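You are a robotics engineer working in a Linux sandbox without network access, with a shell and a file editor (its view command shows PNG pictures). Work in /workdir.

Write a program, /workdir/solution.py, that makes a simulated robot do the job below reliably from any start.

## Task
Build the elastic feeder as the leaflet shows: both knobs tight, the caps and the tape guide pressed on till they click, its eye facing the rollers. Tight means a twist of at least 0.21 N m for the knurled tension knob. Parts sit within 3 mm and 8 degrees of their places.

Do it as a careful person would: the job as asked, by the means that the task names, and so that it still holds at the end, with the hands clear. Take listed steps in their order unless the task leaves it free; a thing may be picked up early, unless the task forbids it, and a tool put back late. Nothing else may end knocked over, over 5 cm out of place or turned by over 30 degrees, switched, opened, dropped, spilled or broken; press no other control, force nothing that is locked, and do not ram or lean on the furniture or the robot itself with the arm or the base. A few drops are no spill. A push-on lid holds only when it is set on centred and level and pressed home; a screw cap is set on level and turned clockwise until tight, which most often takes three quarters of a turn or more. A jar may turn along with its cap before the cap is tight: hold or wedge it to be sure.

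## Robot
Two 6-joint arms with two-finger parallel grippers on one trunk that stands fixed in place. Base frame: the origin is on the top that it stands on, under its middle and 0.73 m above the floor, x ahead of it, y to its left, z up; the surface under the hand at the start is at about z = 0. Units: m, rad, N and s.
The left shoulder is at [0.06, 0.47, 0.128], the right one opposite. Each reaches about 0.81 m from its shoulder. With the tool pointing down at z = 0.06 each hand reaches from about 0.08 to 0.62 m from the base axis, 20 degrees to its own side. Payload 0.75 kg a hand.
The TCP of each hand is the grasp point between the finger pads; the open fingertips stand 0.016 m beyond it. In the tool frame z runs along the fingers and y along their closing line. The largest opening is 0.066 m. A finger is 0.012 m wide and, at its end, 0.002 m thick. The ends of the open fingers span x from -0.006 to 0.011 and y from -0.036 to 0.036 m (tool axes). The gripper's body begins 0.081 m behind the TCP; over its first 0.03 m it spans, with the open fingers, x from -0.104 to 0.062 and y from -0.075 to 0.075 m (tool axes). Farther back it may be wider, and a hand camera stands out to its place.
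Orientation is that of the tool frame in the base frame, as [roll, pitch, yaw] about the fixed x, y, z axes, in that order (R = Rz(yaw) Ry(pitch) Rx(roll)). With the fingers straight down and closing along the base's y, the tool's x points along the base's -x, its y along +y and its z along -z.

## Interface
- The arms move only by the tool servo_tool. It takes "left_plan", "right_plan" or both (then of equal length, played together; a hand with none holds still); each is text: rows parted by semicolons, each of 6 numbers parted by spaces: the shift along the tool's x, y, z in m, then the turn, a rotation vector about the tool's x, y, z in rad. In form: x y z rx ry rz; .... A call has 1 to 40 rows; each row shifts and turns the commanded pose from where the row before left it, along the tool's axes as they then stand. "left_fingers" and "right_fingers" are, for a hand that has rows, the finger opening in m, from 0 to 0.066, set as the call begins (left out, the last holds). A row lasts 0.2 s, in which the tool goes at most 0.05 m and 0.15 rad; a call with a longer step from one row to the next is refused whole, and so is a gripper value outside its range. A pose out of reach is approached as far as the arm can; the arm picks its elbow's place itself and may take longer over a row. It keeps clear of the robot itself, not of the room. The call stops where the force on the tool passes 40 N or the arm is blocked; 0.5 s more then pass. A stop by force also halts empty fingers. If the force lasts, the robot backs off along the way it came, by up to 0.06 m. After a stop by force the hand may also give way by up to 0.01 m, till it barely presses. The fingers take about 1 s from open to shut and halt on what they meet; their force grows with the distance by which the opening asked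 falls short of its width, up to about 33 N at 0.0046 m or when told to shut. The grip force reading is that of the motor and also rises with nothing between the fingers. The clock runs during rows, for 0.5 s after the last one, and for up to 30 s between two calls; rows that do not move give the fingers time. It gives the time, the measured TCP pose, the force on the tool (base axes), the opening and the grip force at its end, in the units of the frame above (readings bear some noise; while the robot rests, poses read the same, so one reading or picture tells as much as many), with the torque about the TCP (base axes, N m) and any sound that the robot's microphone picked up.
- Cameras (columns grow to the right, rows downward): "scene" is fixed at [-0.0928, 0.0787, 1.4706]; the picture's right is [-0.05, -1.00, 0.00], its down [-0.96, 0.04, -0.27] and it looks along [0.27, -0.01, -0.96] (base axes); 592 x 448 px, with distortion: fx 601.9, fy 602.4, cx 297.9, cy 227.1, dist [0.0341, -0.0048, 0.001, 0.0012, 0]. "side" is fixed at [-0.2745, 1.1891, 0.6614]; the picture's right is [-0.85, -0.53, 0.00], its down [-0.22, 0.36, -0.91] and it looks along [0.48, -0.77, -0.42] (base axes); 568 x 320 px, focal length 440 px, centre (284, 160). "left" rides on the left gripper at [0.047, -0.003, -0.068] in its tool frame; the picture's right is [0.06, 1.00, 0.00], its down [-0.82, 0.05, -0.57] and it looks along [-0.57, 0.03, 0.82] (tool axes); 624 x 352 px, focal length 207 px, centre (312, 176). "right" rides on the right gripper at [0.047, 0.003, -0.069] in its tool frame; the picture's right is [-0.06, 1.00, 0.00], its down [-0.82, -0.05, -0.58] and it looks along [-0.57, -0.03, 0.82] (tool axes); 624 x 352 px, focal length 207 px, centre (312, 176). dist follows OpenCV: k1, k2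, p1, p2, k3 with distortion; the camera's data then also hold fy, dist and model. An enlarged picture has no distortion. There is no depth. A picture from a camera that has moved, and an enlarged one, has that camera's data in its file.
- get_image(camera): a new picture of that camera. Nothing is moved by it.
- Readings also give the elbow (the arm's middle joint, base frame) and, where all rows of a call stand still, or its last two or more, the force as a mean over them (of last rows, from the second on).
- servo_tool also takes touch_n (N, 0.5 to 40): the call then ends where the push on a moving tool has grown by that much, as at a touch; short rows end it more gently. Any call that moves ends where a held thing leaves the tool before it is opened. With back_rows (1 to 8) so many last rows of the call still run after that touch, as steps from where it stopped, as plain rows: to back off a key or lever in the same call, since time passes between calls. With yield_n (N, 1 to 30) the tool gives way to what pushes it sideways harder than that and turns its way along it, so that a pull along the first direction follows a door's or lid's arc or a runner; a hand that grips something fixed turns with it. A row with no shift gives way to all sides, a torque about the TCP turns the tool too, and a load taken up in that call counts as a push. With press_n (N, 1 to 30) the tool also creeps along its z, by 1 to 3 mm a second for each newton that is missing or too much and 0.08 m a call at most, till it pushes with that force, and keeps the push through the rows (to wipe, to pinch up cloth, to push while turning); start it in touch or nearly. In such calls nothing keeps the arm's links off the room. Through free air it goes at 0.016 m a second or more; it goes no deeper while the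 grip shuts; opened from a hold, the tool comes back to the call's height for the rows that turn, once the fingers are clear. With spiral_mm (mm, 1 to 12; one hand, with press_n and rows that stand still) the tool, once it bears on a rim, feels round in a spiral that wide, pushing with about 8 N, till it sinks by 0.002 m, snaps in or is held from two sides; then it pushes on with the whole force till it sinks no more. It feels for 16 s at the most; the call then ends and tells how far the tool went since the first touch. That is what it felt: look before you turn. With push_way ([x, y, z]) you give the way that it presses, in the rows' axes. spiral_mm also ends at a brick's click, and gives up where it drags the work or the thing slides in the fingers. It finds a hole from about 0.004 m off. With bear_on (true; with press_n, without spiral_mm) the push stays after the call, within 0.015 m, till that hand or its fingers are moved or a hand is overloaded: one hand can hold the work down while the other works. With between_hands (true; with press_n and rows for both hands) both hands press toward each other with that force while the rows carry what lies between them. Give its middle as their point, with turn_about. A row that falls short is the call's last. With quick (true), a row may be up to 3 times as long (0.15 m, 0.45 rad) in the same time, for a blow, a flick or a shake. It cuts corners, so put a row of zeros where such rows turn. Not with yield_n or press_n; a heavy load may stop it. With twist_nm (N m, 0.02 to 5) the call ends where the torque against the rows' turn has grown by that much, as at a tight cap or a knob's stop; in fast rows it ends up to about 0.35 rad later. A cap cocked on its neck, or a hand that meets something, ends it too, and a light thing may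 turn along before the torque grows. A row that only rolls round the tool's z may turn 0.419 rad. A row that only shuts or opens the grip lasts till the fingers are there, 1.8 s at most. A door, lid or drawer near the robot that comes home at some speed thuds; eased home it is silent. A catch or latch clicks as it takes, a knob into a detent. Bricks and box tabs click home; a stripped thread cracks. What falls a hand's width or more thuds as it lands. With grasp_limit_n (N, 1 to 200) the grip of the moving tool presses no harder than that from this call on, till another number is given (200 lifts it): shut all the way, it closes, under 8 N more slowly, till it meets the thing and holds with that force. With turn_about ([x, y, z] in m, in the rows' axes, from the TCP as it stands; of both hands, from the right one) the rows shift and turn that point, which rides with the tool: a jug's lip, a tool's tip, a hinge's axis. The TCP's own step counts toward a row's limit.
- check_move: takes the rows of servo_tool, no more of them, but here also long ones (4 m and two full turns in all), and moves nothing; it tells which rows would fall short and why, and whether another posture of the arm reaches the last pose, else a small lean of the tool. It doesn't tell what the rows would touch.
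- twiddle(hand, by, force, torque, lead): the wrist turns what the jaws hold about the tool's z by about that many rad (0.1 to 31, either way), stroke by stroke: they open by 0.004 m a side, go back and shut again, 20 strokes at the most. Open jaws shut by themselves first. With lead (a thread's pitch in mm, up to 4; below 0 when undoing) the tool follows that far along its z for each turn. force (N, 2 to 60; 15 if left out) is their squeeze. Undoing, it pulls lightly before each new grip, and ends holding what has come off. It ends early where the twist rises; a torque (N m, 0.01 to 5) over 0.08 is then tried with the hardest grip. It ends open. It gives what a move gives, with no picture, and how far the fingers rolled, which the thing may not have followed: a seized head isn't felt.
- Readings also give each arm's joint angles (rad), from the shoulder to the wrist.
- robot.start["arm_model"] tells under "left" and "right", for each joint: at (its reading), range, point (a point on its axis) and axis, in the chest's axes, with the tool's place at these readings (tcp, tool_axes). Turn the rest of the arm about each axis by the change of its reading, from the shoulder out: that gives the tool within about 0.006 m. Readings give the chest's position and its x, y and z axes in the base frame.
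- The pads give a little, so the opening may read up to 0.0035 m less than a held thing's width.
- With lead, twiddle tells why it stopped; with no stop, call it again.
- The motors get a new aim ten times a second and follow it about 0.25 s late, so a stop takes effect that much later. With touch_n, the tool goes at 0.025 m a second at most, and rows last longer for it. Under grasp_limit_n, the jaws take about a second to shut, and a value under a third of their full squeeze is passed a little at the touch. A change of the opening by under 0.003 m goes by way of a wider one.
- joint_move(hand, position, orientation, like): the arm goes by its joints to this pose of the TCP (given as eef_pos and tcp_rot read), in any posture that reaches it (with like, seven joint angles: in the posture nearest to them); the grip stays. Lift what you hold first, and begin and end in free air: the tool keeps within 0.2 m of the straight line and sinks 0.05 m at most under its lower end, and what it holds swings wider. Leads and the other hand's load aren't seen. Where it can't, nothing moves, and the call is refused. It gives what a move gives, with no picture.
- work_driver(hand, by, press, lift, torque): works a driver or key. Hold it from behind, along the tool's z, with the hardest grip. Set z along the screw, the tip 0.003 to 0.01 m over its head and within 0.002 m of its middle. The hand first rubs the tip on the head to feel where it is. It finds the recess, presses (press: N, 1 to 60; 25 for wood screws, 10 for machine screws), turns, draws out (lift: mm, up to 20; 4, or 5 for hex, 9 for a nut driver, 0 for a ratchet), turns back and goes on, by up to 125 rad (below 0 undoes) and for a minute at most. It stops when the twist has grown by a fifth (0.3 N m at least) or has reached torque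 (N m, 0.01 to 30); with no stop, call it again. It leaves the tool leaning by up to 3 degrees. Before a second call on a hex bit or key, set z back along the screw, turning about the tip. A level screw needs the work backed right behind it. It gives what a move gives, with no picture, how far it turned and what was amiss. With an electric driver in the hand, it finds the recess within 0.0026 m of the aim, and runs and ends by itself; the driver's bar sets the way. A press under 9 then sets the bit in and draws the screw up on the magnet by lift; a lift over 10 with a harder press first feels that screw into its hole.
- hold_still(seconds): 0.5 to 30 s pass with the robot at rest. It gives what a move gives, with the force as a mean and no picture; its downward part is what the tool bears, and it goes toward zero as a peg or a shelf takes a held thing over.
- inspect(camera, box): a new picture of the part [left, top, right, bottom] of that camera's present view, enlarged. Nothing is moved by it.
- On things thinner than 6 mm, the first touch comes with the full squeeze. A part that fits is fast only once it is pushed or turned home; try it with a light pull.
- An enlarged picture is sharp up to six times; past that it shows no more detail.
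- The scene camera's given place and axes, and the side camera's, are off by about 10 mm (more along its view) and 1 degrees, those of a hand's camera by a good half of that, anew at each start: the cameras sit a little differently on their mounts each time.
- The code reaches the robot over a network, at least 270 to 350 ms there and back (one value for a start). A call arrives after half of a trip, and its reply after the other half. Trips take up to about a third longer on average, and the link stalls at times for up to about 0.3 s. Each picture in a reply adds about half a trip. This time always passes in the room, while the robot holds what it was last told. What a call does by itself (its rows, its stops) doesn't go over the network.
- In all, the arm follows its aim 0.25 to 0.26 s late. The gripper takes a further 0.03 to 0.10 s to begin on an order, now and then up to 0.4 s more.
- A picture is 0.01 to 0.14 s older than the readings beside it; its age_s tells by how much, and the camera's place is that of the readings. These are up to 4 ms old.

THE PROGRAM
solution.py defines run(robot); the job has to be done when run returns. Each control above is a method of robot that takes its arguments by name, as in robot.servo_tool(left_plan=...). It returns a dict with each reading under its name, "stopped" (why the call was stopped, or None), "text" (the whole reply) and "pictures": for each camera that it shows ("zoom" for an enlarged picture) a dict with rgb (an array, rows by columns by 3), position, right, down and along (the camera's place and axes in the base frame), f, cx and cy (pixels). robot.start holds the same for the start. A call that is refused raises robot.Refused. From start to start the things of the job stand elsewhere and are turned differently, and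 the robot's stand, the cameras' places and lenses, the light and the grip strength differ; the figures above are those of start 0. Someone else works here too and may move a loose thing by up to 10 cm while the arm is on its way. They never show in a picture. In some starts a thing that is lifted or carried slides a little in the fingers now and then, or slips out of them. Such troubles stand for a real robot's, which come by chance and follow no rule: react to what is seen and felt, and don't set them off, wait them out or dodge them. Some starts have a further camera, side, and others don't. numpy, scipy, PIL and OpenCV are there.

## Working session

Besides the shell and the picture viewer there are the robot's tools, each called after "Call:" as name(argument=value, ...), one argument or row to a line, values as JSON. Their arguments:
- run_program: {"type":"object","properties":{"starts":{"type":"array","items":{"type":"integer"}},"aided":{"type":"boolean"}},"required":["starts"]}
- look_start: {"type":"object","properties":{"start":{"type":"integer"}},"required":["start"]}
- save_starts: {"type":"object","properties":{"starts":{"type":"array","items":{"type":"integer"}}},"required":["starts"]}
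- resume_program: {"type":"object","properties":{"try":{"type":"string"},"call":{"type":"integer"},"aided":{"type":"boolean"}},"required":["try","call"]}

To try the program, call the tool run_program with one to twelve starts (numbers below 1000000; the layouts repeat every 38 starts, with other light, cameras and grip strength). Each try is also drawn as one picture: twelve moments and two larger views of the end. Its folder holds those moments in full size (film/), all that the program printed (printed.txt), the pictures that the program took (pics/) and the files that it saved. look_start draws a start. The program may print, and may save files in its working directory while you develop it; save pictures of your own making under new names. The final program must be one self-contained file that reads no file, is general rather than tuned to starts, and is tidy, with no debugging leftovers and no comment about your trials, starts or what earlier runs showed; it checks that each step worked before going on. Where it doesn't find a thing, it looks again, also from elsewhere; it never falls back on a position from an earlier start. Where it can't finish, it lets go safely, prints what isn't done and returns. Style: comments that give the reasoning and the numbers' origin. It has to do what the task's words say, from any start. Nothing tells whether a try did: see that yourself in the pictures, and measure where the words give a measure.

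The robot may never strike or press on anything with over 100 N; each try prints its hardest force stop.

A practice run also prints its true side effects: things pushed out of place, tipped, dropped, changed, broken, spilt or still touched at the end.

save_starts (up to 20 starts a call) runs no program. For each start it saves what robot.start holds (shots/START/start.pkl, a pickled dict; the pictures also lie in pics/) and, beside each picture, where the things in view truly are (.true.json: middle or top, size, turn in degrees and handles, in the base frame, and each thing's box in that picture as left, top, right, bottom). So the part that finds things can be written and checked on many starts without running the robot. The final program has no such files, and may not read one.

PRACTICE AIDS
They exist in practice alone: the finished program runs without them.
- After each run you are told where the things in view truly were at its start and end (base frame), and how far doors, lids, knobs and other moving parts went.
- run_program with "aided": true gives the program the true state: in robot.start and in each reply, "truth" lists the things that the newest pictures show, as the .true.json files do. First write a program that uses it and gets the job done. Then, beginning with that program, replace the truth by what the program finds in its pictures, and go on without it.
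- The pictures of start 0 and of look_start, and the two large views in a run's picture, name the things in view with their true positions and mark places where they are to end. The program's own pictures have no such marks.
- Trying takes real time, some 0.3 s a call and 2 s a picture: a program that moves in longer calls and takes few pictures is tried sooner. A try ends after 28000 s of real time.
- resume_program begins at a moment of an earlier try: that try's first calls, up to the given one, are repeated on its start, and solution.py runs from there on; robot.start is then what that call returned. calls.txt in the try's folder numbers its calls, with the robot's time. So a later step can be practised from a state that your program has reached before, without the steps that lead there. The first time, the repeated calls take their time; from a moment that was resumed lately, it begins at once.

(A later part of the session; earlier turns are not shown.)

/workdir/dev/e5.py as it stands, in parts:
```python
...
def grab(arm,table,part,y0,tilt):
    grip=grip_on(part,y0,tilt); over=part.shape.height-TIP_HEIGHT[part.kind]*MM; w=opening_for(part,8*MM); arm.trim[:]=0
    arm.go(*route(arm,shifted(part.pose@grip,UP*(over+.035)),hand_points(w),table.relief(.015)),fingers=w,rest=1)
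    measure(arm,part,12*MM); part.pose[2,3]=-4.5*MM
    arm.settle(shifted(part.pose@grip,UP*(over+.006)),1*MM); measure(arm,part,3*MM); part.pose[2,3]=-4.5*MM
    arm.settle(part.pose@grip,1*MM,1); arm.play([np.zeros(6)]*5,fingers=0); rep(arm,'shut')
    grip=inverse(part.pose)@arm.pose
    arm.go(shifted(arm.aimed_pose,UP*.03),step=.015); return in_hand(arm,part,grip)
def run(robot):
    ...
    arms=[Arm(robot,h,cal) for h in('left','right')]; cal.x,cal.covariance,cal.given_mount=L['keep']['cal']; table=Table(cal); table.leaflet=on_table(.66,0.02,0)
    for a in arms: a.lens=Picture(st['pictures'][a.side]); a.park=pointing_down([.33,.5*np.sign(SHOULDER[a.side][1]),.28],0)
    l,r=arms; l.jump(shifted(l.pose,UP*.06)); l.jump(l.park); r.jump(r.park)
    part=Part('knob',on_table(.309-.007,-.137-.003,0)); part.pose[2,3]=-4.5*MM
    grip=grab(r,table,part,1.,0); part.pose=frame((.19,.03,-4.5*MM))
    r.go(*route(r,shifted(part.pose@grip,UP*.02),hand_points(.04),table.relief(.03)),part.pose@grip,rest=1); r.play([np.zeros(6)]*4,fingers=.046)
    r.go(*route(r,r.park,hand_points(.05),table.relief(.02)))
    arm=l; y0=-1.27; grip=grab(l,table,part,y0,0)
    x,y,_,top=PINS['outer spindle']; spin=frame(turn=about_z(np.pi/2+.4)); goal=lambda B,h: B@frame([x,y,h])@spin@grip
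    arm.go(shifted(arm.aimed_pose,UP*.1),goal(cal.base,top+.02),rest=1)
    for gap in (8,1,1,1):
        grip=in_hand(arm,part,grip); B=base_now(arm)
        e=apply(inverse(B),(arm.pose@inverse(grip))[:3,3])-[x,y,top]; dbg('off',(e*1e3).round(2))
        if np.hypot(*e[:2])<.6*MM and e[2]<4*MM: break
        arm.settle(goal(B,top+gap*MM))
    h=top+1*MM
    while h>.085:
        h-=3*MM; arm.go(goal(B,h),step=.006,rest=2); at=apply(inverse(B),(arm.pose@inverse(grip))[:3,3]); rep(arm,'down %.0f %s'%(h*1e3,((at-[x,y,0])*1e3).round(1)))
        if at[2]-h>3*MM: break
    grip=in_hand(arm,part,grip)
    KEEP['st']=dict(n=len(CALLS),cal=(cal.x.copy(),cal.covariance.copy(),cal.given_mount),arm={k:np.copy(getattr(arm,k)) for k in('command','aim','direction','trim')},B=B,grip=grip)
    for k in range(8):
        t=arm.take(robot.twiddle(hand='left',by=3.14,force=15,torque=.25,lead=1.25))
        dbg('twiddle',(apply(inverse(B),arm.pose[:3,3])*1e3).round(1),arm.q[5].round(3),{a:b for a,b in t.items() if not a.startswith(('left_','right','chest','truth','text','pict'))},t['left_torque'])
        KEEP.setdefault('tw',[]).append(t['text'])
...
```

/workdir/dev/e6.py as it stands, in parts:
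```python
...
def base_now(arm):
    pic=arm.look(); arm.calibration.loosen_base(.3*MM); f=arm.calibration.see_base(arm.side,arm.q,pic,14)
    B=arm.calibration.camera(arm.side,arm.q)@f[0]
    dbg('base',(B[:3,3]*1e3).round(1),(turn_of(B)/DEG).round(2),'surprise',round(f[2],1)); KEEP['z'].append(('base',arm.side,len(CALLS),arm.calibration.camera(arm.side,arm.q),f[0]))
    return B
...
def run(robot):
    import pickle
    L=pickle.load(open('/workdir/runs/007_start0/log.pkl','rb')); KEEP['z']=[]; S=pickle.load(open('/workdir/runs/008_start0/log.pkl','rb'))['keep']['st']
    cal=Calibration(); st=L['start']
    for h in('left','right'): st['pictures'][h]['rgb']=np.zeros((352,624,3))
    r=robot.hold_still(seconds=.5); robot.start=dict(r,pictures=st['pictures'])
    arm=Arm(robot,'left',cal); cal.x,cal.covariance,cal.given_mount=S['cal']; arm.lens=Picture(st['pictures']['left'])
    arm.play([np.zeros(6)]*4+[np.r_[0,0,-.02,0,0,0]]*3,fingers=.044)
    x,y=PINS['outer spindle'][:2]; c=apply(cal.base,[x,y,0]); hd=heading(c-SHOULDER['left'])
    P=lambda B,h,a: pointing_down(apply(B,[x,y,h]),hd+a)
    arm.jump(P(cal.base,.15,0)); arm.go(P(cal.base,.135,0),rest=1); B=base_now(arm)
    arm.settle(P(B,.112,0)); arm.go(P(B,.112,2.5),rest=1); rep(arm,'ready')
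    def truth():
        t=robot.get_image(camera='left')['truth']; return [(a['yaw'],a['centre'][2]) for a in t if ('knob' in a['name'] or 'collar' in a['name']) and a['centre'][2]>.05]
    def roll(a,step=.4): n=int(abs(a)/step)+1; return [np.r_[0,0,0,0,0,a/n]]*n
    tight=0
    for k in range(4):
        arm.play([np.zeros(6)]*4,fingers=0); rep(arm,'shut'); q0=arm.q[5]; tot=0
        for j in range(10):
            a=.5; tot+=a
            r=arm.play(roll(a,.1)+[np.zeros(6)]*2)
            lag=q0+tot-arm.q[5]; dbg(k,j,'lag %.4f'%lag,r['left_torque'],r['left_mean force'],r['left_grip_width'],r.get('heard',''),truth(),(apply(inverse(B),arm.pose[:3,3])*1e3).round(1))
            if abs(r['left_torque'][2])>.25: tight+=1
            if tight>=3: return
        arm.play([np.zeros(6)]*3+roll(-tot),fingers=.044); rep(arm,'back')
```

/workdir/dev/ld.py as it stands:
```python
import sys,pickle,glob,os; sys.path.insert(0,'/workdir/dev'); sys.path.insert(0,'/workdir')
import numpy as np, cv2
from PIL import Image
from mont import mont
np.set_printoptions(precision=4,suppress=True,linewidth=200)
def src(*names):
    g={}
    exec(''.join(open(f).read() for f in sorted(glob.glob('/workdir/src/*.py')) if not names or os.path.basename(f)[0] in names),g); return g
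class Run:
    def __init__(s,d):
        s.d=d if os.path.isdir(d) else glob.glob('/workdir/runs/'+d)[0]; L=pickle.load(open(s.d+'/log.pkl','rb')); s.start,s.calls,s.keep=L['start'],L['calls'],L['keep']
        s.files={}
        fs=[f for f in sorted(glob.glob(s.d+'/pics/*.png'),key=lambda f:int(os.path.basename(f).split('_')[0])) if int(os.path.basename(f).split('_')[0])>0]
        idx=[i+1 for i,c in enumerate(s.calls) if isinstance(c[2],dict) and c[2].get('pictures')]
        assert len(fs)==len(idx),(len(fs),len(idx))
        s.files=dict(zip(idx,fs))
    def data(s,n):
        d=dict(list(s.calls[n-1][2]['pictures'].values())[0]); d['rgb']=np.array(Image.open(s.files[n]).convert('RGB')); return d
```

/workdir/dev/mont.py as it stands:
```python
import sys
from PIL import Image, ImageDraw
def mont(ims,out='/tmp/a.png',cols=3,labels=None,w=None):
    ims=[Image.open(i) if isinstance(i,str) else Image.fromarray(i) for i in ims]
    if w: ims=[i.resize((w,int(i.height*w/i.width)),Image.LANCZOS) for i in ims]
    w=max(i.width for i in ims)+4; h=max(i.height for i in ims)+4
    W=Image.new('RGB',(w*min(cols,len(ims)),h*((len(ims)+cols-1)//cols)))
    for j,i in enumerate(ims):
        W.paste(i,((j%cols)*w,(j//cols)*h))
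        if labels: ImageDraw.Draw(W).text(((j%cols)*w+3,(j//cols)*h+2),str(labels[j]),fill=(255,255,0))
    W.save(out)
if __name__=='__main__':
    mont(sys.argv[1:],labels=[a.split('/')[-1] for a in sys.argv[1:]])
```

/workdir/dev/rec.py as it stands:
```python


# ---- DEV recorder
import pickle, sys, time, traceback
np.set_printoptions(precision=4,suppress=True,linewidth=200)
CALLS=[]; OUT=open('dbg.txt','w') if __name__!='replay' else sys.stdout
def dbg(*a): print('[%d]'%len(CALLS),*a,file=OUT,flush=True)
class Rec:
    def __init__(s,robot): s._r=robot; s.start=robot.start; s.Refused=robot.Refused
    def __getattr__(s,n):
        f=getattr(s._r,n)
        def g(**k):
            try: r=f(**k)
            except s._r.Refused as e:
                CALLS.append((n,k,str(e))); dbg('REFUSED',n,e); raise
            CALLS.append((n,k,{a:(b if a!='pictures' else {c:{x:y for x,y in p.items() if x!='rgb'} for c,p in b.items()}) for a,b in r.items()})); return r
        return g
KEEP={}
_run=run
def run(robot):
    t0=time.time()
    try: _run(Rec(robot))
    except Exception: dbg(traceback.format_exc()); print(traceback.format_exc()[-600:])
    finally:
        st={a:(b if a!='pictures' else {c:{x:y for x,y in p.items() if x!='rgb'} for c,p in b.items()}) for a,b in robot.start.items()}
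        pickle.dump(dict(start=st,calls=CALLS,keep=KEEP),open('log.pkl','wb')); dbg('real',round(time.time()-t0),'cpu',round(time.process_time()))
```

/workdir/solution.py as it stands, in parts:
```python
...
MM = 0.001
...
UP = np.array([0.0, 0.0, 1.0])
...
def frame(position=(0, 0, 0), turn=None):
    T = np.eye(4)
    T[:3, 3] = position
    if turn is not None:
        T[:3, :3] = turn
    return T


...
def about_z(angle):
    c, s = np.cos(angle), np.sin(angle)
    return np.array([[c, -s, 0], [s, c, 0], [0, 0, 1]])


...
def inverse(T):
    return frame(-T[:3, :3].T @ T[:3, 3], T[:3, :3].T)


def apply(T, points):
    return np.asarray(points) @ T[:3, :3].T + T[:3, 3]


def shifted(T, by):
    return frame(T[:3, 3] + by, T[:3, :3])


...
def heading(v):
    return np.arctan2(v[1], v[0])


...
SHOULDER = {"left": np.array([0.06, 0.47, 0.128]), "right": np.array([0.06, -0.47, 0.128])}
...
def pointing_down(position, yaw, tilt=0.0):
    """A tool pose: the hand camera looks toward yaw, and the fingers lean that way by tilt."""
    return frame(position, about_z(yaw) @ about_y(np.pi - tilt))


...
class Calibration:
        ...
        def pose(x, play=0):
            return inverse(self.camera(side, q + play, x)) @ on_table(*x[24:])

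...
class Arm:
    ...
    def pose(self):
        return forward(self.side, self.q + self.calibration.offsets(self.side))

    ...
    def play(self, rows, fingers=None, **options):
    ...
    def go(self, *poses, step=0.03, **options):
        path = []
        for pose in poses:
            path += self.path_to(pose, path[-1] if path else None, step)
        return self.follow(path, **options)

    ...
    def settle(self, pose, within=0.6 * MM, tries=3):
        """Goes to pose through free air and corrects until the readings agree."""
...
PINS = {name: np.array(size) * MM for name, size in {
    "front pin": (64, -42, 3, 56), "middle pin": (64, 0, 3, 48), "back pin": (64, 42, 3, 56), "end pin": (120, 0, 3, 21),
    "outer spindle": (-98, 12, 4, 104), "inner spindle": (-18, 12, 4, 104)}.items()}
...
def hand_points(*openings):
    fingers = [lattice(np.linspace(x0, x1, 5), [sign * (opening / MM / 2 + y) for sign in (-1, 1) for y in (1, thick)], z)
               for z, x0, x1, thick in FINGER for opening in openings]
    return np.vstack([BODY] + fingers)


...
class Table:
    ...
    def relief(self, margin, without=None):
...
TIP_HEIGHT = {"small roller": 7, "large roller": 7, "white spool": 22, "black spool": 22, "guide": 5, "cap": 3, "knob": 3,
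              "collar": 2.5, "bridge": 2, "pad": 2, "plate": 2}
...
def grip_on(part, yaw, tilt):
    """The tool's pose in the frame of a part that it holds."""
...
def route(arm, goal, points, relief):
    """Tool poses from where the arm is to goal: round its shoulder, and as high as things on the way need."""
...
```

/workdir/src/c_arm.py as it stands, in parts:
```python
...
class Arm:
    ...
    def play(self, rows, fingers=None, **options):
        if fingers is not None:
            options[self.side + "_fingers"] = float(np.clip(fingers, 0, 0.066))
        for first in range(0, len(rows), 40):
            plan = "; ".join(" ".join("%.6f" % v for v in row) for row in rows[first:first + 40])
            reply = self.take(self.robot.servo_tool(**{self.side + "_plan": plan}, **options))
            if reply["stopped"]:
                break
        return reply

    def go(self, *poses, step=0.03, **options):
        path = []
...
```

Call:
resume_program(
  try="runs/008_start0",
  call=558,
  aided=true,
)

```text
start 0: the program ran to its end; ended at 832 s after 14 calls; force stops 0; side effects: fd knob1 on the floor; picture: runs/009_start0/film.png
truly, at the start (base frame, m): feeder base middle [0.325, 0.04, 0.052], turned -90.0 degrees; brake pad middle [0.458, -0.072, 0.004], turned 61.0 degrees; spool plate middle [0.439, 0.291, 0.005], turned 11.0 degrees; black elastic spool middle [0.28, 0.525, 0.026], turned -174.0 degrees; spool collar middle [0.484, 0.085, 0.006], turned -25.0 degrees; brake pad middle [0.339, 0.405, 0.004], turned 49.0 degrees; spool plate middle [0.599, 0.422, 0.005], turned -106.0 degrees; white elastic spool middle [0.631, 0.327, 0.026], turned -9.0 degrees; spool collar middle [0.329, 0.237, 0.006], turned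 -53.0 degrees; small roller middle [0.217, -0.057, 0.015], turned -146.0 degrees; large roller middle [0.464, -0.245, 0.015], turned -86.0 degrees; small roller middle [0.377, -0.317, 0.015], turned -4.0 degrees; roller bridge middle [0.208, -0.329, 0.005], turned 16.0 degrees; knurled tension knob middle [0.255, -0.227, 0.008], turned -74.0 degrees; knurled tension knob middle [0.309, -0.137, 0.008], turned -93.0 degrees; pin cap middle [0.418, -0.178, 0.009], turned 156.0 degrees
truly, at the end (base frame, m): feeder base middle [0.325, 0.041, 0.052], turned -90.0 degrees; brake pad middle [0.458, -0.072, 0.004], turned 61.0 degrees; spool plate middle [0.336, 0.139, 0.026], turned -15.0 degrees; black elastic spool middle [0.336, 0.14, 0.056], turned 125.0 degrees; spool collar middle [0.484, 0.085, 0.006], turned -25.0 degrees; spool plate middle [0.599, 0.422, 0.005], turned -106.0 degrees; white elastic spool middle [0.631, 0.327, 0.026], turned -9.0 degrees; spool collar middle [0.336, 0.14, 0.088], turned -78.0 degrees; small roller middle [0.283, -0.022, 0.028], turned -141.0 degrees; large roller middle [0.325, -0.022, 0.028], turned -105.0 degrees; small roller middle [0.367, -0.022, 0.028], turned -4.0 degrees; roller bridge middle [0.292, -0.316, 0.005], turned -11.0 degrees; knurled tension knob middle [0.255, -0.227, 0.008], turned -74.0 degrees; knurled tension knob middle [0.636, 2.043, -0.715], turned -73.0 degrees; pin cap middle [0.367, -0.022, 0.061], turned 174.0 degrees; pin cap middle [0.283, -0.023, 0.062], turned 48.0 degrees
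Traceback (most recent call last):
  File "solution.py", line 938, in run
    try: _run(Rec(robot))
         ~~~~^^^^^^^^^^^^
  File "solution.py", line 913, in run
    lag=q0+tot-arm.q[5]; dbg(k,j,'lag %.4f'%lag,r['left_torque'],r['left_mean force'],r['left_grip_width'],r.get('heard',''),truth(),(apply(inverse(B),arm.pose[:3,3])*1e3).round(1))
                                                                 ~^^^^^^^^^^^^^^^^^^^
KeyError: 'left_mean force'
```

```bash
cd /workdir && cut -c1-250 runs/009_start0/dbg.txt | head -8; tail -16 runs/009_start0/calls.txt | paste - - - -; cat > /tmp/m.py <<'E'
import sys; sys.path.insert(0,'/workdir/dev')
from ld import *
L=pickle.load(open('/workdir/runs/009_start0/log.pkl','rb'))
for c in L['calls']:
    r=c[2]; print(c[0],str(c[1])[:50],r.get('time'),r.get('left_eef_pos'),r.get('left_force'),r.get('left_grip_width'),r.get('stopped'),r.get('heard'))
fs=sorted(glob.glob('/workdir/runs/008_start0/pics/*zoom.png'))[-9:]+sorted(glob.glob('/workdir/runs/009_start0/pics/*left.png'))[-3:]
mont(fs,cols=4,w=400,labels=[f[-30:] for f in fs])
E
python /tmp/m.py
```

```text
[5] base [317.2  39.   -0.2] [ -0.04   0.14 -89.6 ] surprise 3.6
[10] ready err [2.1 0.1 2.2] [ 0.1  0.2 -0.5] F [1.8, -0.6, -1.3] T [-0.03, -0.01, 0.02] w 0.0441 0.0  
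[11] shut err [-0.7 -0.7  2.3] [-0.3  0.2 -0.5] F [-1.94, 0.44, -2.39] T [-0.09, -0.04, 0.03] w 0.0068 33.2  
[13] 0 0 lag 0.0049 [0.17, 0.14, 0.01] [-3.16, -0.35, -0.11] 0.0073  [(-78.0, 0.088)] [-96.1  10.  114.4]
[14] Traceback (most recent call last):
  File "solution.py", line 938, in run
    try: _run(Rec(robot))
         ~~~~^^^^^^^^^^^^
557 804.0 s twiddle	558 804.3 s inspect	559 806.0 s hold_still	560 808.9 s servo_tool
561 811.9 s joint_move	562 813.1 s servo_tool	563 813.5 s get_image	564 815.4 s servo_tool
565 816.6 s servo_tool	566 817.9 s servo_tool	567 819.1 s servo_tool	568 824.8 s servo_tool
569 827.0 s servo_tool	570 829.4 s servo_tool	571 829.8 s get_image	572 831.9 s servo_tool
hold_still {'seconds': 0.5} 806.0 [0.3396, 0.1305, 0.1151] [1.7, -1.0, 0.7] 0.0001 None None
servo_tool {'left_plan': '0.000000 0.000000 0.000000 0.000000 808.9 [0.336, 0.1349, 0.1592] [-0.1, -0.3, -1.4] 0.0441 None None
joint_move {'hand': 'left', 'position': [0.33350465798455886, 811.9 [0.3341, 0.1324, 0.1547] [0.5, -1.3, 1.7] 0.0441 None None
servo_tool {'left_plan': '0.000346 0.000360 0.015015 -0.00021 813.1 [0.3338, 0.1332, 0.1421] [0.9, -0.4, 2.1] 0.0441 None None
get_image {'camera': 'left'} None None None None None None
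servo_tool {'left_plan': '0.000518 0.000119 0.007697 -0.00014 815.4 [0.3332, 0.1335, 0.1174] [0.1, 0.3, 2.4] 0.0441 None None
servo_tool {'left_plan': '-0.002566 -0.000065 -0.000498 0.000 816.6 [0.3334, 0.1321, 0.1143] [-1.5, 1.9, -0.6] 0.0441 None None
servo_tool {'left_plan': '-0.000546 0.002528 -0.016124 -0.003 817.9 [0.3338, 0.1332, 0.115] [-0.4, -0.2, -1.5] 0.0441 None None
servo_tool {'left_plan': '-0.000910 -0.000296 -0.001667 0.003 819.1 [0.3343, 0.1331, 0.1154] [0.5, -1.6, -1.0] 0.0441 None None
servo_tool {'left_plan': '-0.000000 0.000000 -0.000000 0.0000 824.8 [0.3361, 0.1329, 0.1189] [1.8, -0.6, -1.3] 0.0441 None None
servo_tool {'left_plan': '0.000000 0.000000 0.000000 0.000000 827.0 [0.3333, 0.1321, 0.119] [-2.7, 0.5, -3.3] 0.0068 None None
servo_tool {'left_plan': '0.000000 0.000000 0.000000 0.000000 829.4 [0.3321, 0.1308, 0.1191] [-1.9, 0.1, 0.4] 0.0073 None None
get_image {'camera': 'left'} None None None None None None
servo_tool {'left_plan': '0.000000 0.000000 0.000000 0.000000 831.9 [0.3296, 0.1283, 0.1192] [-1.1, 0.0, -0.2] 0.0 stopped in row 6 (left hand): the held thing left the tool; the commanded pose is now the measured one None
```

View /tmp/a.png

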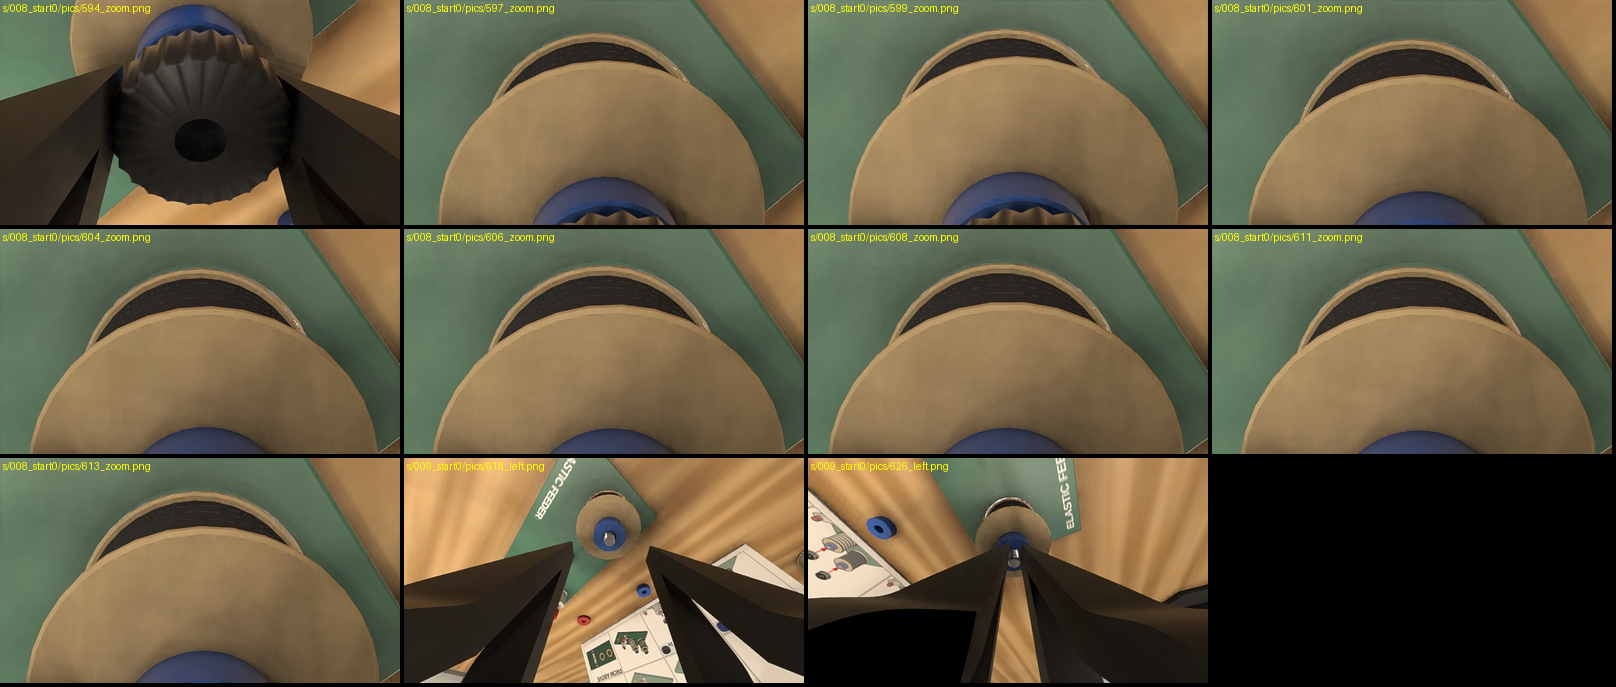

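```bash
cd /workdir && paste <(sed -n '490,560p' runs/008_start0/calls.txt) <(sed -n '490,560p' runs/009_start0/calls.txt) | awk 'NR%4==1 || NR>50' | cut -c1-90; ls runs/009_start0/film runs/009_start0/pics | head -30
```

```text
490 654.9 s servo_tool	490 654.9 s servo_tool
494 659.4 s inspect	494 659.4 s inspect
498 666.7 s joint_move	498 666.7 s joint_move
502 676.1 s servo_tool	502 676.1 s servo_tool
506 680.5 s servo_tool	506 680.4 s servo_tool
510 685.7 s inspect	510 685.4 s inspect
514 706.7 s servo_tool	514 706.4 s servo_tool
518 711.5 s servo_tool	518 711.1 s servo_tool
522 717.0 s servo_tool	522 716.5 s servo_tool
526 722.4 s inspect	526 721.8 s inspect
530 726.1 s inspect	530 725.6 s inspect
534 730.7 s servo_tool	534 730.2 s servo_tool
538 734.9 s servo_tool	538 734.3 s servo_tool
540 737.8 s servo_tool	540 737.3 s servo_tool
541 739.2 s servo_tool	541 738.7 s servo_tool
542 739.6 s inspect	542 739.1 s inspect
543 758.6 s twiddle	543 763.9 s twiddle
544 759.0 s inspect	544 764.0 s inspect
545 778.0 s twiddle	545 772.3 s twiddle
546 778.3 s inspect	546 772.7 s inspect
547 797.1 s twiddle	547 789.2 s twiddle
548 797.5 s inspect	548 789.5 s inspect
549 815.8 s twiddle	549 792.3 s twiddle
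550 816.1 s inspect	550 792.4 s inspect
551 835.7 s twiddle	551 795.4 s twiddle
552 836.0 s inspect	552 795.8 s inspect
553 854.7 s twiddle	553 798.3 s twiddle
554 855.1 s inspect	554 798.6 s inspect
555 873.7 s twiddle	555 801.3 s twiddle
556 874.1 s inspect	556 801.5 s inspect
557 892.7 s twiddle	557 804.0 s twiddle
558 893.0 s inspect	558 804.3 s inspect
	559 806.0 s hold_still
	560 808.9 s servo_tool
runs/009_start0/film:
00_659s.png
01_659s.png
02_699s.png
03_699s.png
04_737s.png
05_737s.png
06_789s.png
07_789s.png
08_832s.png
09_832s.png
10_832s.png
11_832s.png

runs/009_start0/pics:
613_zoom.json
613_zoom.png
618_left.json
618_left.png
626_left.json
626_left.png
```

View /workdir/runs/009_start0/film.png

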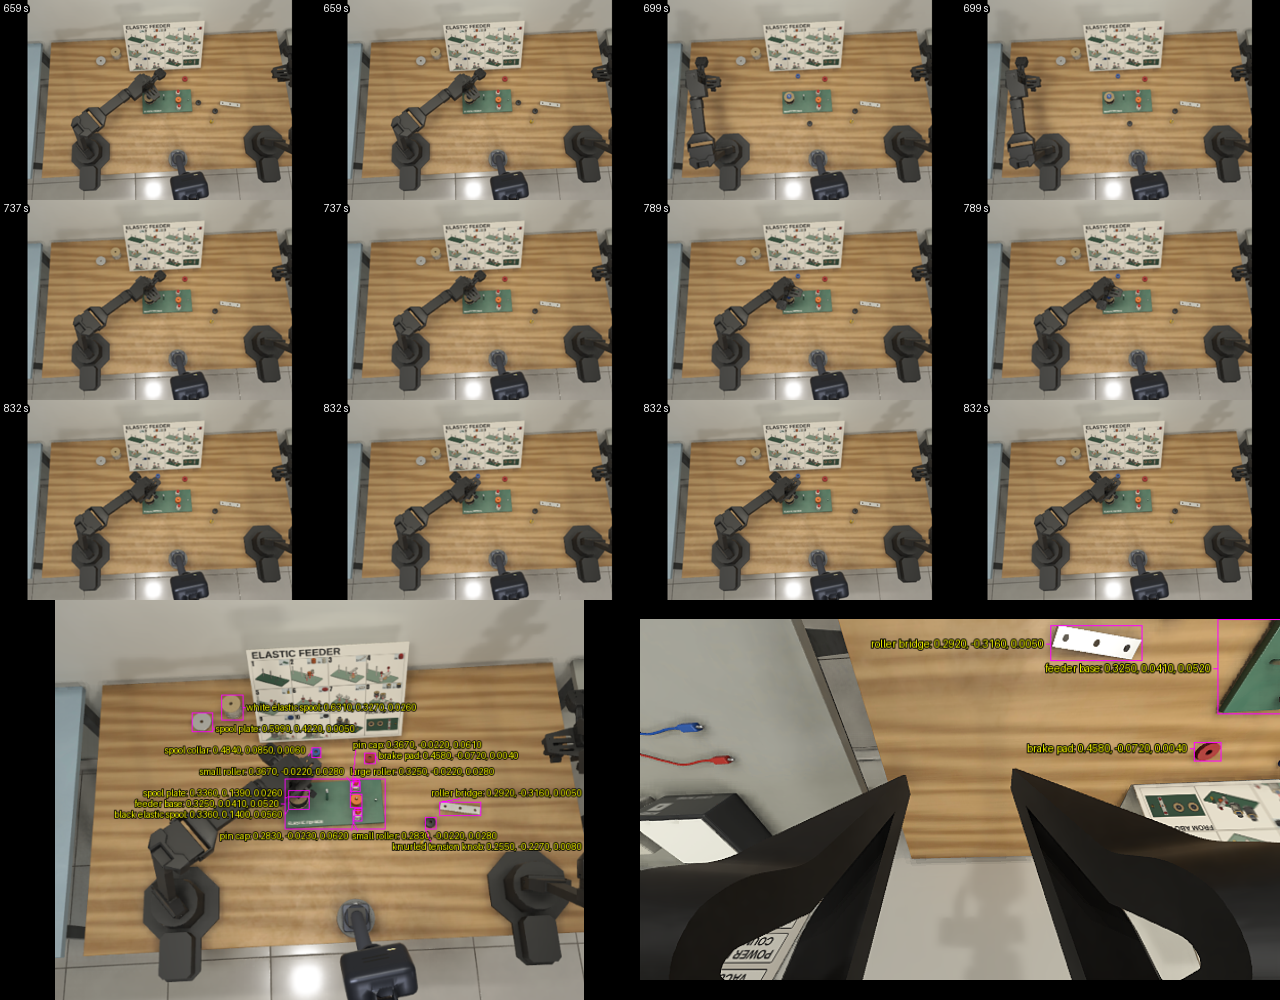

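```bash
cd /workdir && python - <<'E'
s=open('/workdir/dev/e6.py').read()
s=s[:s.index("    arm.play([np.zeros(6)]*4+[np.r_[0,0,-.02")]
s+='''    for k,v in S['arm'].items(): setattr(arm,k,v)
    x,y=PINS['outer spindle'][:2]; B=S['B']; grip=S['grip']; c=apply(B,[x,y,0]); hd=heading(c-SHOULDER['left'])
    def truth():
        t=robot.get_image(camera='left')['truth']; return [(a['yaw'],a['centre'][2],a['tilt']) for a in t if ('knob' in a['name'] or 'collar' in a['name']) and a['centre'][2]>.05]
    def roll(a,step=.4): n=int(abs(a)/step)+1; return [np.r_[0,0,0,0,0,a/n]]*n
    def say(tag):
        r=arm.reply; dbg(tag,'lag %.4f q %.2f'%(arm.aim[5]-arm.q[5],arm.q[5]),r['left_torque'][2],r['left_force'],r['left_grip_width'],r.get('heard',''),r['stopped'] or '',truth(),(apply(inverse(B),arm.pose[:3,3])*1e3).round(1))
    def spun(T,a,dz=0): return frame(c+UP*dz)@frame(turn=about_z(-a))@frame(-c)@T
    say('start'); T=shifted(arm.aimed_pose,UP*2*MM); arm.go(T,rest=1); say('eased')
    for j in range(5):
        T=spun(T,.5,-.1*MM); arm.go(T,rest=1); say('first')
    arm.play([np.zeros(6)]*4,fingers=.044); say('open')
    P=lambda h,a: pointing_down(apply(B,[x,y,h]),hd+a)
    h=.096+.017
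    arm.trim[:]=0; arm.go(P(h+.004,0),rest=1); arm.go(P(h+.004,1.3),P(h+.004,2.6),rest=1); B=base_now(arm); arm.settle(P(h,2.6)); say('ready')
    tight=0
    for k in range(9):
        arm.play([np.zeros(6)]*4,fingers=0); say('shut'); tot=0
        for a in ([2.6,2.6] if k<3 else [.65]*8):
            tot+=a; arm.aim=arm.aim+[0,0,0,0,0,a]; arm.command=arm.command@frame(turn=about_z(a))
            r=arm.play(roll(a,.3 if k<3 else .1)+[np.zeros(6)]*1); say(k)
            if r['stopped']: return
            if abs(r['left_torque'][2])>.2: tight+=1
            if tight>=3: return
        arm.aim=arm.aim-[0,0,0,0,0,tot]; arm.command=arm.command@frame(turn=about_z(-tot))
        arm.play([np.zeros(6)]*3+roll(-tot),fingers=.044); say('back')
        h-=.9*MM; arm.go(P(h,2.6),rest=1)
'''
open('/workdir/dev/e7.py','w').write(s)
E
cat src/*.py dev/e7.py dev/rec.py > solution.py && python -c "import solution"
```

```text
(no output)
```

Call:
resume_program(
  try="runs/008_start0",
  call=542,
  aided=true,
)

```text
start 0: the program ran to its end; ended at 1017 s after 177 calls; force stops 0; side effects: none; picture: runs/010_start0/film.png
truly, at the start (base frame, m): feeder base middle [0.325, 0.04, 0.052], turned -90.0 degrees; brake pad middle [0.458, -0.072, 0.004], turned 61.0 degrees; spool plate middle [0.439, 0.291, 0.005], turned 11.0 degrees; black elastic spool middle [0.28, 0.525, 0.026], turned -174.0 degrees; spool collar middle [0.484, 0.085, 0.006], turned -25.0 degrees; brake pad middle [0.339, 0.405, 0.004], turned 49.0 degrees; spool plate middle [0.599, 0.422, 0.005], turned -106.0 degrees; white elastic spool middle [0.631, 0.327, 0.026], turned -9.0 degrees; spool collar middle [0.329, 0.237, 0.006], turned -53.0 degrees; small roller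 middle [0.217, -0.057, 0.015], turned -146.0 degrees; large roller middle [0.464, -0.245, 0.015], turned -86.0 degrees; small roller middle [0.377, -0.317, 0.015], turned -4.0 degrees; roller bridge middle [0.208, -0.329, 0.005], turned 16.0 degrees; knurled tension knob middle [0.255, -0.227, 0.008], turned -74.0 degrees; knurled tension knob middle [0.309, -0.137, 0.008], turned -93.0 degrees; pin cap middle [0.418, -0.178, 0.009], turned 156.0 degrees
truly, at the end (base frame, m): feeder base middle [0.325, 0.041, 0.052], turned -90.0 degrees; brake pad middle [0.458, -0.072, 0.004], turned 61.0 degrees; spool plate middle [0.337, 0.138, 0.026], turned -34.0 degrees; black elastic spool middle [0.337, 0.138, 0.056], turned 105.0 degrees; spool collar middle [0.484, 0.085, 0.006], turned -25.0 degrees; spool plate middle [0.599, 0.422, 0.005], turned -106.0 degrees; white elastic spool middle [0.631, 0.327, 0.026], turned -9.0 degrees; spool collar middle [0.338, 0.139, 0.088], turned -119.0 degrees; small roller middle [0.283, -0.023, 0.028], turned -141.0 degrees; large roller middle [0.325, -0.023, 0.028], turned -105.0 degrees; small roller middle [0.367, -0.023, 0.028], turned -4.0 degrees; roller bridge middle [0.292, -0.316, 0.005], turned -11.0 degrees; knurled tension knob middle [0.255, -0.227, 0.008], turned -74.0 degrees; knurled tension knob middle [0.137, 0.189, 0.008], turned -86.0 degrees; pin cap middle [0.367, -0.023, 0.061], turned 174.0 degrees; pin cap middle [0.283, -0.023, 0.062], turned 48.0 degrees
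```

```bash
cd /workdir; cut -c1-190 runs/010_start0/dbg.txt | head -28
```

```text
[2] start lag 0.0013 q -0.02 0.0 [0.1, 0.3, 1.2] 0.0001   [(-64.0, 0.088, 0)] [-74.8 -16.9 100.8]
[4] eased lag 0.0032 q -0.03 0.02 [0.2, 0.7, -2.1] 0.0001   [(-64.0, 0.088, 0)] [-74.7 -16.9 101. ]
[6] first lag 0.0061 q 0.48 -0.03 [-1.5, 2.4, -1.0] 0.0001   [(-64.0, 0.088, 0)] [-74.1 -17.7 102.9]
[8] first lag 0.0105 q 0.98 0.0 [-1.9, 3.0, -0.5] 0.0001   [(-64.0, 0.088, 0)] [-75.  -17.9 102.5]
[10] first lag 0.0099 q 1.49 0.01 [-1.4, 2.2, -0.9] 0.0001   [(-64.0, 0.088, 0)] [-75.3 -19.6 102.5]
[12] first lag 0.0065 q 1.99 0.06 [-3.1, 2.8, -1.4] 0.0001   [(-64.0, 0.088, 0)] [-75.8 -19.9 103. ]
[14] first lag 0.0040 q 2.48 0.01 [-1.4, 2.6, -0.3] 0.0001   [(-64.0, 0.088, 0)] [-77.4 -19.4 102.9]
[16] open lag 0.0038 q 2.48 0.05 [-1.7, 3.1, 0.1] 0.0442   [(-64.0, 0.088, 0)] [-76.6 -19.4 103. ]
[19] base [317.8  38.4  -0.1] [  0.    -0.01 -89.99] surprise 0.9
[24] ready lag 0.0026 q -2.61 -0.01 [2.2, -1.5, -0.7] 0.0442   [(-11.0, 0.088, 0)] [-98.3  12.  114.1]
[26] shut lag 0.0050 q -2.61 0.04 [3.1, -4.9, -1.6] 0.0072   [(-11.0, 0.088, 0)] [-98.3  11.6 114.5]
[28] 0 lag 0.0139 q -0.02 0.07 [-0.3, -1.9, -0.6] 0.0072   [(-11.0, 0.088, 0)] [-98.2  11.5 114.8]
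[30] 0 lag 0.0162 q 2.58 0.07 [0.8, -1.1, -0.9] 0.0072   [(-11.0, 0.088, 0)] [-98.4  11.4 115.3]
[32] back lag -0.0052 q -2.60 0.0 [1.1, -2.3, 0.0] 0.0442   [(-11.0, 0.088, 0)] [-99.1  12.1 116.1]
[35] shut lag 0.0024 q -2.61 0.02 [-2.4, 1.5, 3.7] 0.007   [(-11.0, 0.088, 0)] [-98.3  11.4 112.1]
[37] 1 lag 0.0162 q -0.02 0.19 [-2.2, 1.2, 2.5] 0.007   [(-11.0, 0.088, 0)] [-98.7  11.4 111.7]
[39] 1 lag 0.0129 q 2.58 0.13 [0.7, -2.0, 4.5] 0.007   [(-11.0, 0.088, 0)] [-98.6  11.8 111.5]
[41] back lag -0.0136 q -2.59 -0.02 [0.5, -0.5, 0.8] 0.0444   [(-11.0, 0.088, 0)] [-99.1  12.  110.5]
[44] shut lag -0.0003 q -2.60 0.03 [-0.9, 0.5, 4.9] 0.0071   [(-11.0, 0.088, 0)] [-98.7  11.2 109.7]
[46] 2 lag 0.0144 q -0.02 0.14 [-1.6, -0.1, 3.1] 0.0071   [(-11.0, 0.088, 0)] [-98.4  11.4 109.5]
[48] 2 lag 0.0202 q 2.58 0.16 [-0.7, -0.8, 4.5] 0.0071   [(-11.0, 0.088, 0)] [-98.7  11.2 109.2]
[50] back lag -0.0071 q -2.60 0.01 [-0.8, 0.2, 0.3] 0.0442   [(-11.0, 0.088, 0)] [-99.1  11.7 109.1]
[53] shut lag -0.0001 q -2.60 0.02 [-2.1, 2.8, 5.0] 0.0074   [(-11.0, 0.088, 0)] [-99.1  11.4 108.7]
[55] 3 lag 0.0086 q -1.96 0.06 [-1.3, 0.3, 6.8] 0.0075   [(-11.0, 0.088, 0)] [-98.2  11.3 108.6]
[57] 3 lag 0.0036 q -1.31 0.07 [-1.3, 0.1, 5.8] 0.0075   [(-11.0, 0.088, 0)] [-98.3  10.8 108.3]
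[59] 3 lag 0.0134 q -0.67 0.05 [-0.2, -0.1, 4.0] 0.0074   [(-11.0, 0.088, 0)] [-98.7  11.4 108.2]
[61] 3 lag 0.0121 q -0.01 0.1 [-1.5, 0.8, 2.8] 0.0074   [(-11.0, 0.088, 0)] [-98.7  11.5 108.1]
[63] 3 lag 0.0154 q 0.63 0.12 [-1.0, 0.0, 3.7] 0.0075   [(-11.0, 0.088, 0)] [-98.9  11.3 107.7]
```

```bash
cd /workdir
python - <<'E'
s=open('/workdir/src/c_arm.py').read()
s=s.replace('''            if reply["stopped"]:
                break
''','''            if reply["stopped"]:
                # A stop resets the commanded pose to the measured one.
                self.command, self.aim, self.trim = self.read_pose, self.q.copy(), np.zeros(6)
                break
''')
open('/workdir/src/c_arm.py','w').write(s)
s=open('/workdir/dev/e5.py').read()
s=s[:s.index("    h=top+1*MM\n")]
s=s.replace("grip=grip_on(part,y0,tilt); over=part.shape.height-TIP_HEIGHT[part.kind]*MM; w","grip=grip_on(part,y0,tilt)@frame((2*MM,0,0)); over=part.shape.height-TIP_HEIGHT[part.kind]*MM; w")
s=s.replace("spin=frame(turn=about_z(np.pi/2+.4))","spin=frame(turn=about_z(np.pi/2+.4+2.4))")
s=s.replace("x,y,_,top=PINS['outer spindle'];","x,y,_,top=PINS['outer spindle']; top=.0995;").replace("for gap in (8,1,1,1)","for gap in (8,2,2,2)")
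s=s.replace("arm.go(shifted(arm.aimed_pose,UP*.1),goal(cal.base,top+.02),rest=1)","arm.go(shifted(arm.aimed_pose,UP*.1)); arm.go(*route(arm,goal(cal.base,top+.02),hand_points(.03),table.relief(.01)),rest=1)")
s+='''    c=apply(B,[x,y,0]); hd=heading(c-SHOULDER['left'])
    def truth():
        t=robot.get_image(camera='left')['truth']; return [(a['yaw'],a['centre'][2],a['tilt']) for a in t if ('knob' in a['name'] or 'collar' in a['name']) and a['centre'][2]>.05]
    def roll(a,step=.4): n=int(abs(a)/step)+1; return [np.r_[0,0,0,0,0,a/n]]*n
    def say(tag):
        r=arm.reply; dbg(tag,'lag %.4f q %.2f'%(arm.aim[5]-arm.q[5],arm.q[5]),r['left_torque'][2],r['left_force'],r['left_grip_width'],r.get('heard',''),r['stopped'] or '',truth(),(apply(inverse(B),arm.pose[:3,3])*1e3).round(1))
    def turn(a,step,wait=0,**k):
        arm.aim=arm.aim+[0,0,0,0,0,a]; arm.command=arm.command@frame(turn=about_z(a)); return arm.play([np.zeros(6)]*wait+roll(a,step)+[np.zeros(6)],**k)
    if arm.width<.02: return
    arm.go(goal(B,.0955),step=.003,rest=2); say('start')
    while arm.q[5]<2: turn(.8,.2); say('first')
    arm.play([np.zeros(6)]*4,fingers=.044); say('open')
    P=lambda h,a: pointing_down(apply(B,[x,y,h]),hd+a)
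    h=.095+.019
    turn(-2.6-arm.q[5],.4); B=base_now(arm); arm.settle(P(h,2.6)); say('ready')
    tight=0
    for k in range(9):
        arm.play([np.zeros(6)]*4,fingers=0); say('shut'); tot=0
        if arm.width<.02: return
        for a in ([2.6,2.6] if k<3 else [.65]*8):
            tot+=a; r=turn(a,.3 if k<3 else .1); say(k)
            if r['stopped']: return
            if abs(r['left_torque'][2])>.2: tight+=1
            if tight>=4: return
        turn(-tot,.4,3,fingers=.044); say('back')
        h-=.9*MM; arm.go(P(h,2.6),rest=1)
'''
open('/workdir/dev/e7.py','w').write(s)
E
cat src/*.py dev/e7.py dev/rec.py > solution.py && python -c "import solution"
```

```text
(no output)
```

Call:
resume_program(
  try="runs/007_start0",
  call=494,
  aided=true,
)

```text
start 0: the program ran to its end; ended at 942 s after 181 calls; force stops 0; side effects: fd knob1 is still touched; picture: runs/011_start0/film.png
truly, at the start (base frame, m): feeder base middle [0.325, 0.04, 0.052], turned -90.0 degrees; brake pad middle [0.458, -0.072, 0.004], turned 61.0 degrees; spool plate middle [0.439, 0.291, 0.005], turned 11.0 degrees; black elastic spool middle [0.28, 0.525, 0.026], turned -174.0 degrees; spool collar middle [0.484, 0.085, 0.006], turned -25.0 degrees; brake pad middle [0.339, 0.405, 0.004], turned 49.0 degrees; spool plate middle [0.599, 0.422, 0.005], turned -106.0 degrees; white elastic spool middle [0.631, 0.327, 0.026], turned -9.0 degrees; spool collar middle [0.329, 0.237, 0.006], turned -53.0 degrees; small roller middle [0.217, -0.057, 0.015], turned -146.0 degrees; large roller middle [0.464, -0.245, 0.015], turned -86.0 degrees; small roller middle [0.377, -0.317, 0.015], turned -4.0 degrees; roller bridge middle [0.208, -0.329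, 0.005], turned 16.0 degrees; knurled tension knob middle [0.255, -0.227, 0.008], turned -74.0 degrees; knurled tension knob middle [0.309, -0.137, 0.008], turned -93.0 degrees; pin cap middle [0.418, -0.178, 0.009], turned 156.0 degrees
truly, at the end (base frame, m): feeder base middle [0.321, 0.042, 0.052], turned -88.0 degrees; brake pad middle [0.458, -0.072, 0.004], turned 61.0 degrees; spool plate middle [0.33, 0.14, 0.025], turned -13.0 degrees; black elastic spool middle [0.329, 0.14, 0.056], turned 127.0 degrees; spool collar middle [0.484, 0.085, 0.006], turned -25.0 degrees; spool plate middle [0.599, 0.422, 0.005], turned -106.0 degrees; white elastic spool middle [0.631, 0.327, 0.026], turned -9.0 degrees; spool collar middle [0.33, 0.139, 0.088], turned -63.0 degrees; small roller middle [0.281, -0.023, 0.028], turned -139.0 degrees; large roller middle [0.323, -0.022, 0.028], turned -104.0 degrees; small roller middle [0.365, -0.02, 0.028], turned -3.0 degrees; roller bridge middle [0.292, -0.316, 0.005], turned -11.0 degrees; knurled tension knob middle [0.255, -0.227, 0.008], turned -74.0 degrees; knurled tension knob middle [0.33, 0.14, 0.101], turned 22.0 degrees; pin cap middle [0.365, -0.021, 0.061], turned 175.0 degrees; pin cap middle [0.281, -0.024, 0.062], turned 50.0 degrees
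```

```bash
cd /workdir && sed -n '/start lag/,$p' runs/011_start0/dbg.txt | sed 's/, (-*[0-9.]*, 0.088, 0)//; s/(-*[0-9.]*, 0.088, 0), //' | cut -c1-130 | awk 'NR<34 || NR>52'
```

```text
[55] start lag 0.0029 q -2.45 -0.02 [1.6, -1.5, 7.3] 0.0282   [(69.0, 0.109, 0)] [-97.9  11.6 113.7]
[57] first lag 0.0170 q -1.66 0.03 [-0.4, -0.4, 7.2] 0.0281   [(25.0, 0.109, 0)] [-97.8  11.3 113.2]
[59] first lag 0.0151 q -0.86 0.07 [0.3, 0.2, 7.0] 0.0282   [(-21.0, 0.109, 0)] [-98.1  11.3 112.7]
[61] first lag 0.0176 q -0.06 0.06 [-0.6, 0.1, 5.1] 0.0281   [(-66.0, 0.108, 0)] [-98.3  11.4 112.5]
[63] first lag 0.0115 q 0.75 0.06 [2.9, -2.4, 7.3] 0.0281   [(-112.0, 0.108, 0)] [-98.5  11.8 112.1]
[65] first lag 0.0135 q 1.54 0.05 [0.6, -1.8, 1.3] 0.0283   [(-157.0, 0.108, 0)] [-98.3  12.  111.9]
[67] first lag 0.0162 q 2.34 0.08 [2.3, -2.5, 6.0] 0.0283   [(157.0, 0.108, 0)] [-98.   12.  111.7]
[69] open lag 0.0145 q 2.34 -0.01 [0.6, -1.0, 0.9] 0.0439   [(157.0, 0.108, 0)] [-98.2  12.  111.7]
[71] base [317.2  38.7  -0.4] [  0.     0.07 -90.02] surprise 0.6
[75] ready lag -0.0050 q -2.60 0.02 [-1.8, 2.5, -1.3] 0.0439   [(157.0, 0.108, 0)] [-97.8  11.9 114.3]
[77] shut lag -0.0038 q -2.60 0.02 [-3.7, 3.2, -0.6] 0.029   [(157.0, 0.108, 0)] [-97.4  11.8 114.3]
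[79] 0 lag 0.0028 q -0.01 0.05 [-3.6, 3.1, 7.2] 0.029   [(9.0, 0.107, 0)] [-98.9  11.3 113.8]
[81] 0 lag 0.0032 q 2.59 0.04 [-1.1, 1.6, 1.9] 0.029   [(-140.0, 0.107, 0)] [-98.   12.7 113.3]
[83] back lag -0.0084 q -2.60 0.02 [-0.3, -0.6, 1.5] 0.0438   [(-140.0, 0.107, 0)] [-97.7  13.  113.3]
[86] shut lag -0.0034 q -2.60 0.04 [-0.4, 0.8, 2.9] 0.0286   [(-140.0, 0.107, 0)] [-99.2  11.6 109.3]
[88] 1 lag 0.0053 q -0.01 0.02 [2.1, -2.2, 0.1] 0.0286   [(71.0, 0.106, 0)] [-97.8  12.2 108.9]
[90] 1 lag -0.0011 q 2.60 0.03 [-1.2, 0.3, 1.7] 0.0286   [(-78.0, 0.106, 0)] [-98.4  10.8 108.4]
[92] back lag -0.0071 q -2.60 -0.05 [-0.5, -0.8, 0.1] 0.0436   [(-78.0, 0.106, 0)] [-99.2  11.9 108. ]
[95] shut lag -0.0079 q -2.60 0.02 [-0.1, 0.4, 0.0] 0.0286   [(-78.0, 0.106, 0)] [-99.1  11.7 107.8]
[97] 2 lag 0.0062 q -0.01 0.08 [1.5, -2.9, -0.8] 0.0286   [(134.0, 0.105, 0)] [-98.1  12.  107.5]
[99] 2 lag 0.0016 q 2.59 0.06 [-2.8, 1.0, 2.2] 0.0286   [(-15.0, 0.105, 0)] [-98.5  11.  106.8]
[101] back lag -0.0055 q -2.60 0.0 [-0.4, -0.9, 0.1] 0.0435   [(-15.0, 0.105, 0)] [-99.8  11.4 106.5]
[104] shut lag -0.0074 q -2.60 -0.03 [1.2, -0.8, 4.6] 0.0284   [(-15.0, 0.105, 0)] [-99.5  11.5 106.4]
[106] 3 lag 0.0004 q -1.95 0.01 [-0.4, -0.9, 0.5] 0.0284   [(-51.0, 0.105, 0)] [-99.1  12.2 106. ]
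[108] 3 lag 0.0015 q -1.31 0.07 [3.0, -3.0, 0.8] 0.0284   [(-88.0, 0.105, 0)] [-98.7  12.6 105.9]
[110] 3 lag 0.0056 q -0.66 0.01 [3.0, -4.3, 0.2] 0.0284   [(-125.0, 0.104, 0)] [-98.1  12.8 105.9]
[112] 3 lag 0.0028 q -0.01 0.04 [2.4, -3.9, -0.7] 0.0283   [(-162.0, 0.104, 0)] [-97.8  12.5 105.8]
[114] 3 lag 0.0006 q 0.65 0.06 [-1.8, -0.5, 0.2] 0.0283   [(160.0, 0.104, 0)] [-97.6  11.9 105.6]
[116] 3 lag 0.0013 q 1.29 0.0 [-1.9, -0.9, 0.1] 0.0283   [(123.0, 0.104, 0)] [-97.8  11.2 105.5]
[118] 3 lag 0.0078 q 1.94 0.04 [-0.6, -0.2, 1.4] 0.0283   [(86.0, 0.104, 0)] [-98.2  10.8 105.3]
[120] 3 lag 0.0036 q 2.59 0.04 [-1.0, -0.9, -0.5] 0.0283   [(49.0, 0.104, 0)] [-98.4  10.8 105.1]
[122] back lag -0.0130 q -2.59 -0.02 [-1.2, 0.7, -0.8] 0.0441   [(49.0, 0.104, 0)] [-99.4  11.1 104.9]
[125] shut lag -0.0035 q -2.60 -0.05 [2.0, -1.0, 6.0] 0.0279   [(50.0, 0.104, 0)] [-98.7  11.4 105. ]
[167] shut lag -0.0039 q -2.60 0.05 [-0.1, -1.8, -0.2] 0.0278   [(175.0, 0.102, 0)] [-99.1  11.8 101.8]
[169] 6 lag 0.0063 q -1.96 0.06 [0.7, -1.1, -0.4] 0.0278   [(138.0, 0.102, 0)] [-99.   12.1 101.7]
[171] 6 lag 0.0035 q -1.31 0.07 [1.6, -2.9, 0.0] 0.0278   [(101.0, 0.102, 0)] [-98.7  12.3 101.6]
[173] 6 lag 0.0162 q -0.67 0.17 [0.5, -1.7, 0.5] 0.028   [(64.0, 0.101, 0)] [-98.4  12.2 101.6]
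[175] 6 lag 0.0382 q -0.04 0.56 [-1.8, 1.2, 0.4] 0.0284   [(34.0, 0.101, 0)] [-99.1  11.2 101.7]
[177] 6 lag 0.0410 q 0.60 0.58 [-3.2, 3.8, 2.2] 0.0282   [(33.0, 0.101, 0)] [-102.4   11.3  101.5]
[179] 6 lag 0.0016 q 1.29 0.01 [3.2, 5.9, 3.0] 0.0249   [(20.0, 0.101, 0)] [-106.8   17.7  101.4]
[181] 6 lag 0.0000 q 1.94 0.01 [0.9, -0.1, 0.4] 0.0  stopped in row 8 (left hand): the held thing left the tool; the commanded pos
[181] real 514 cpu 4
```

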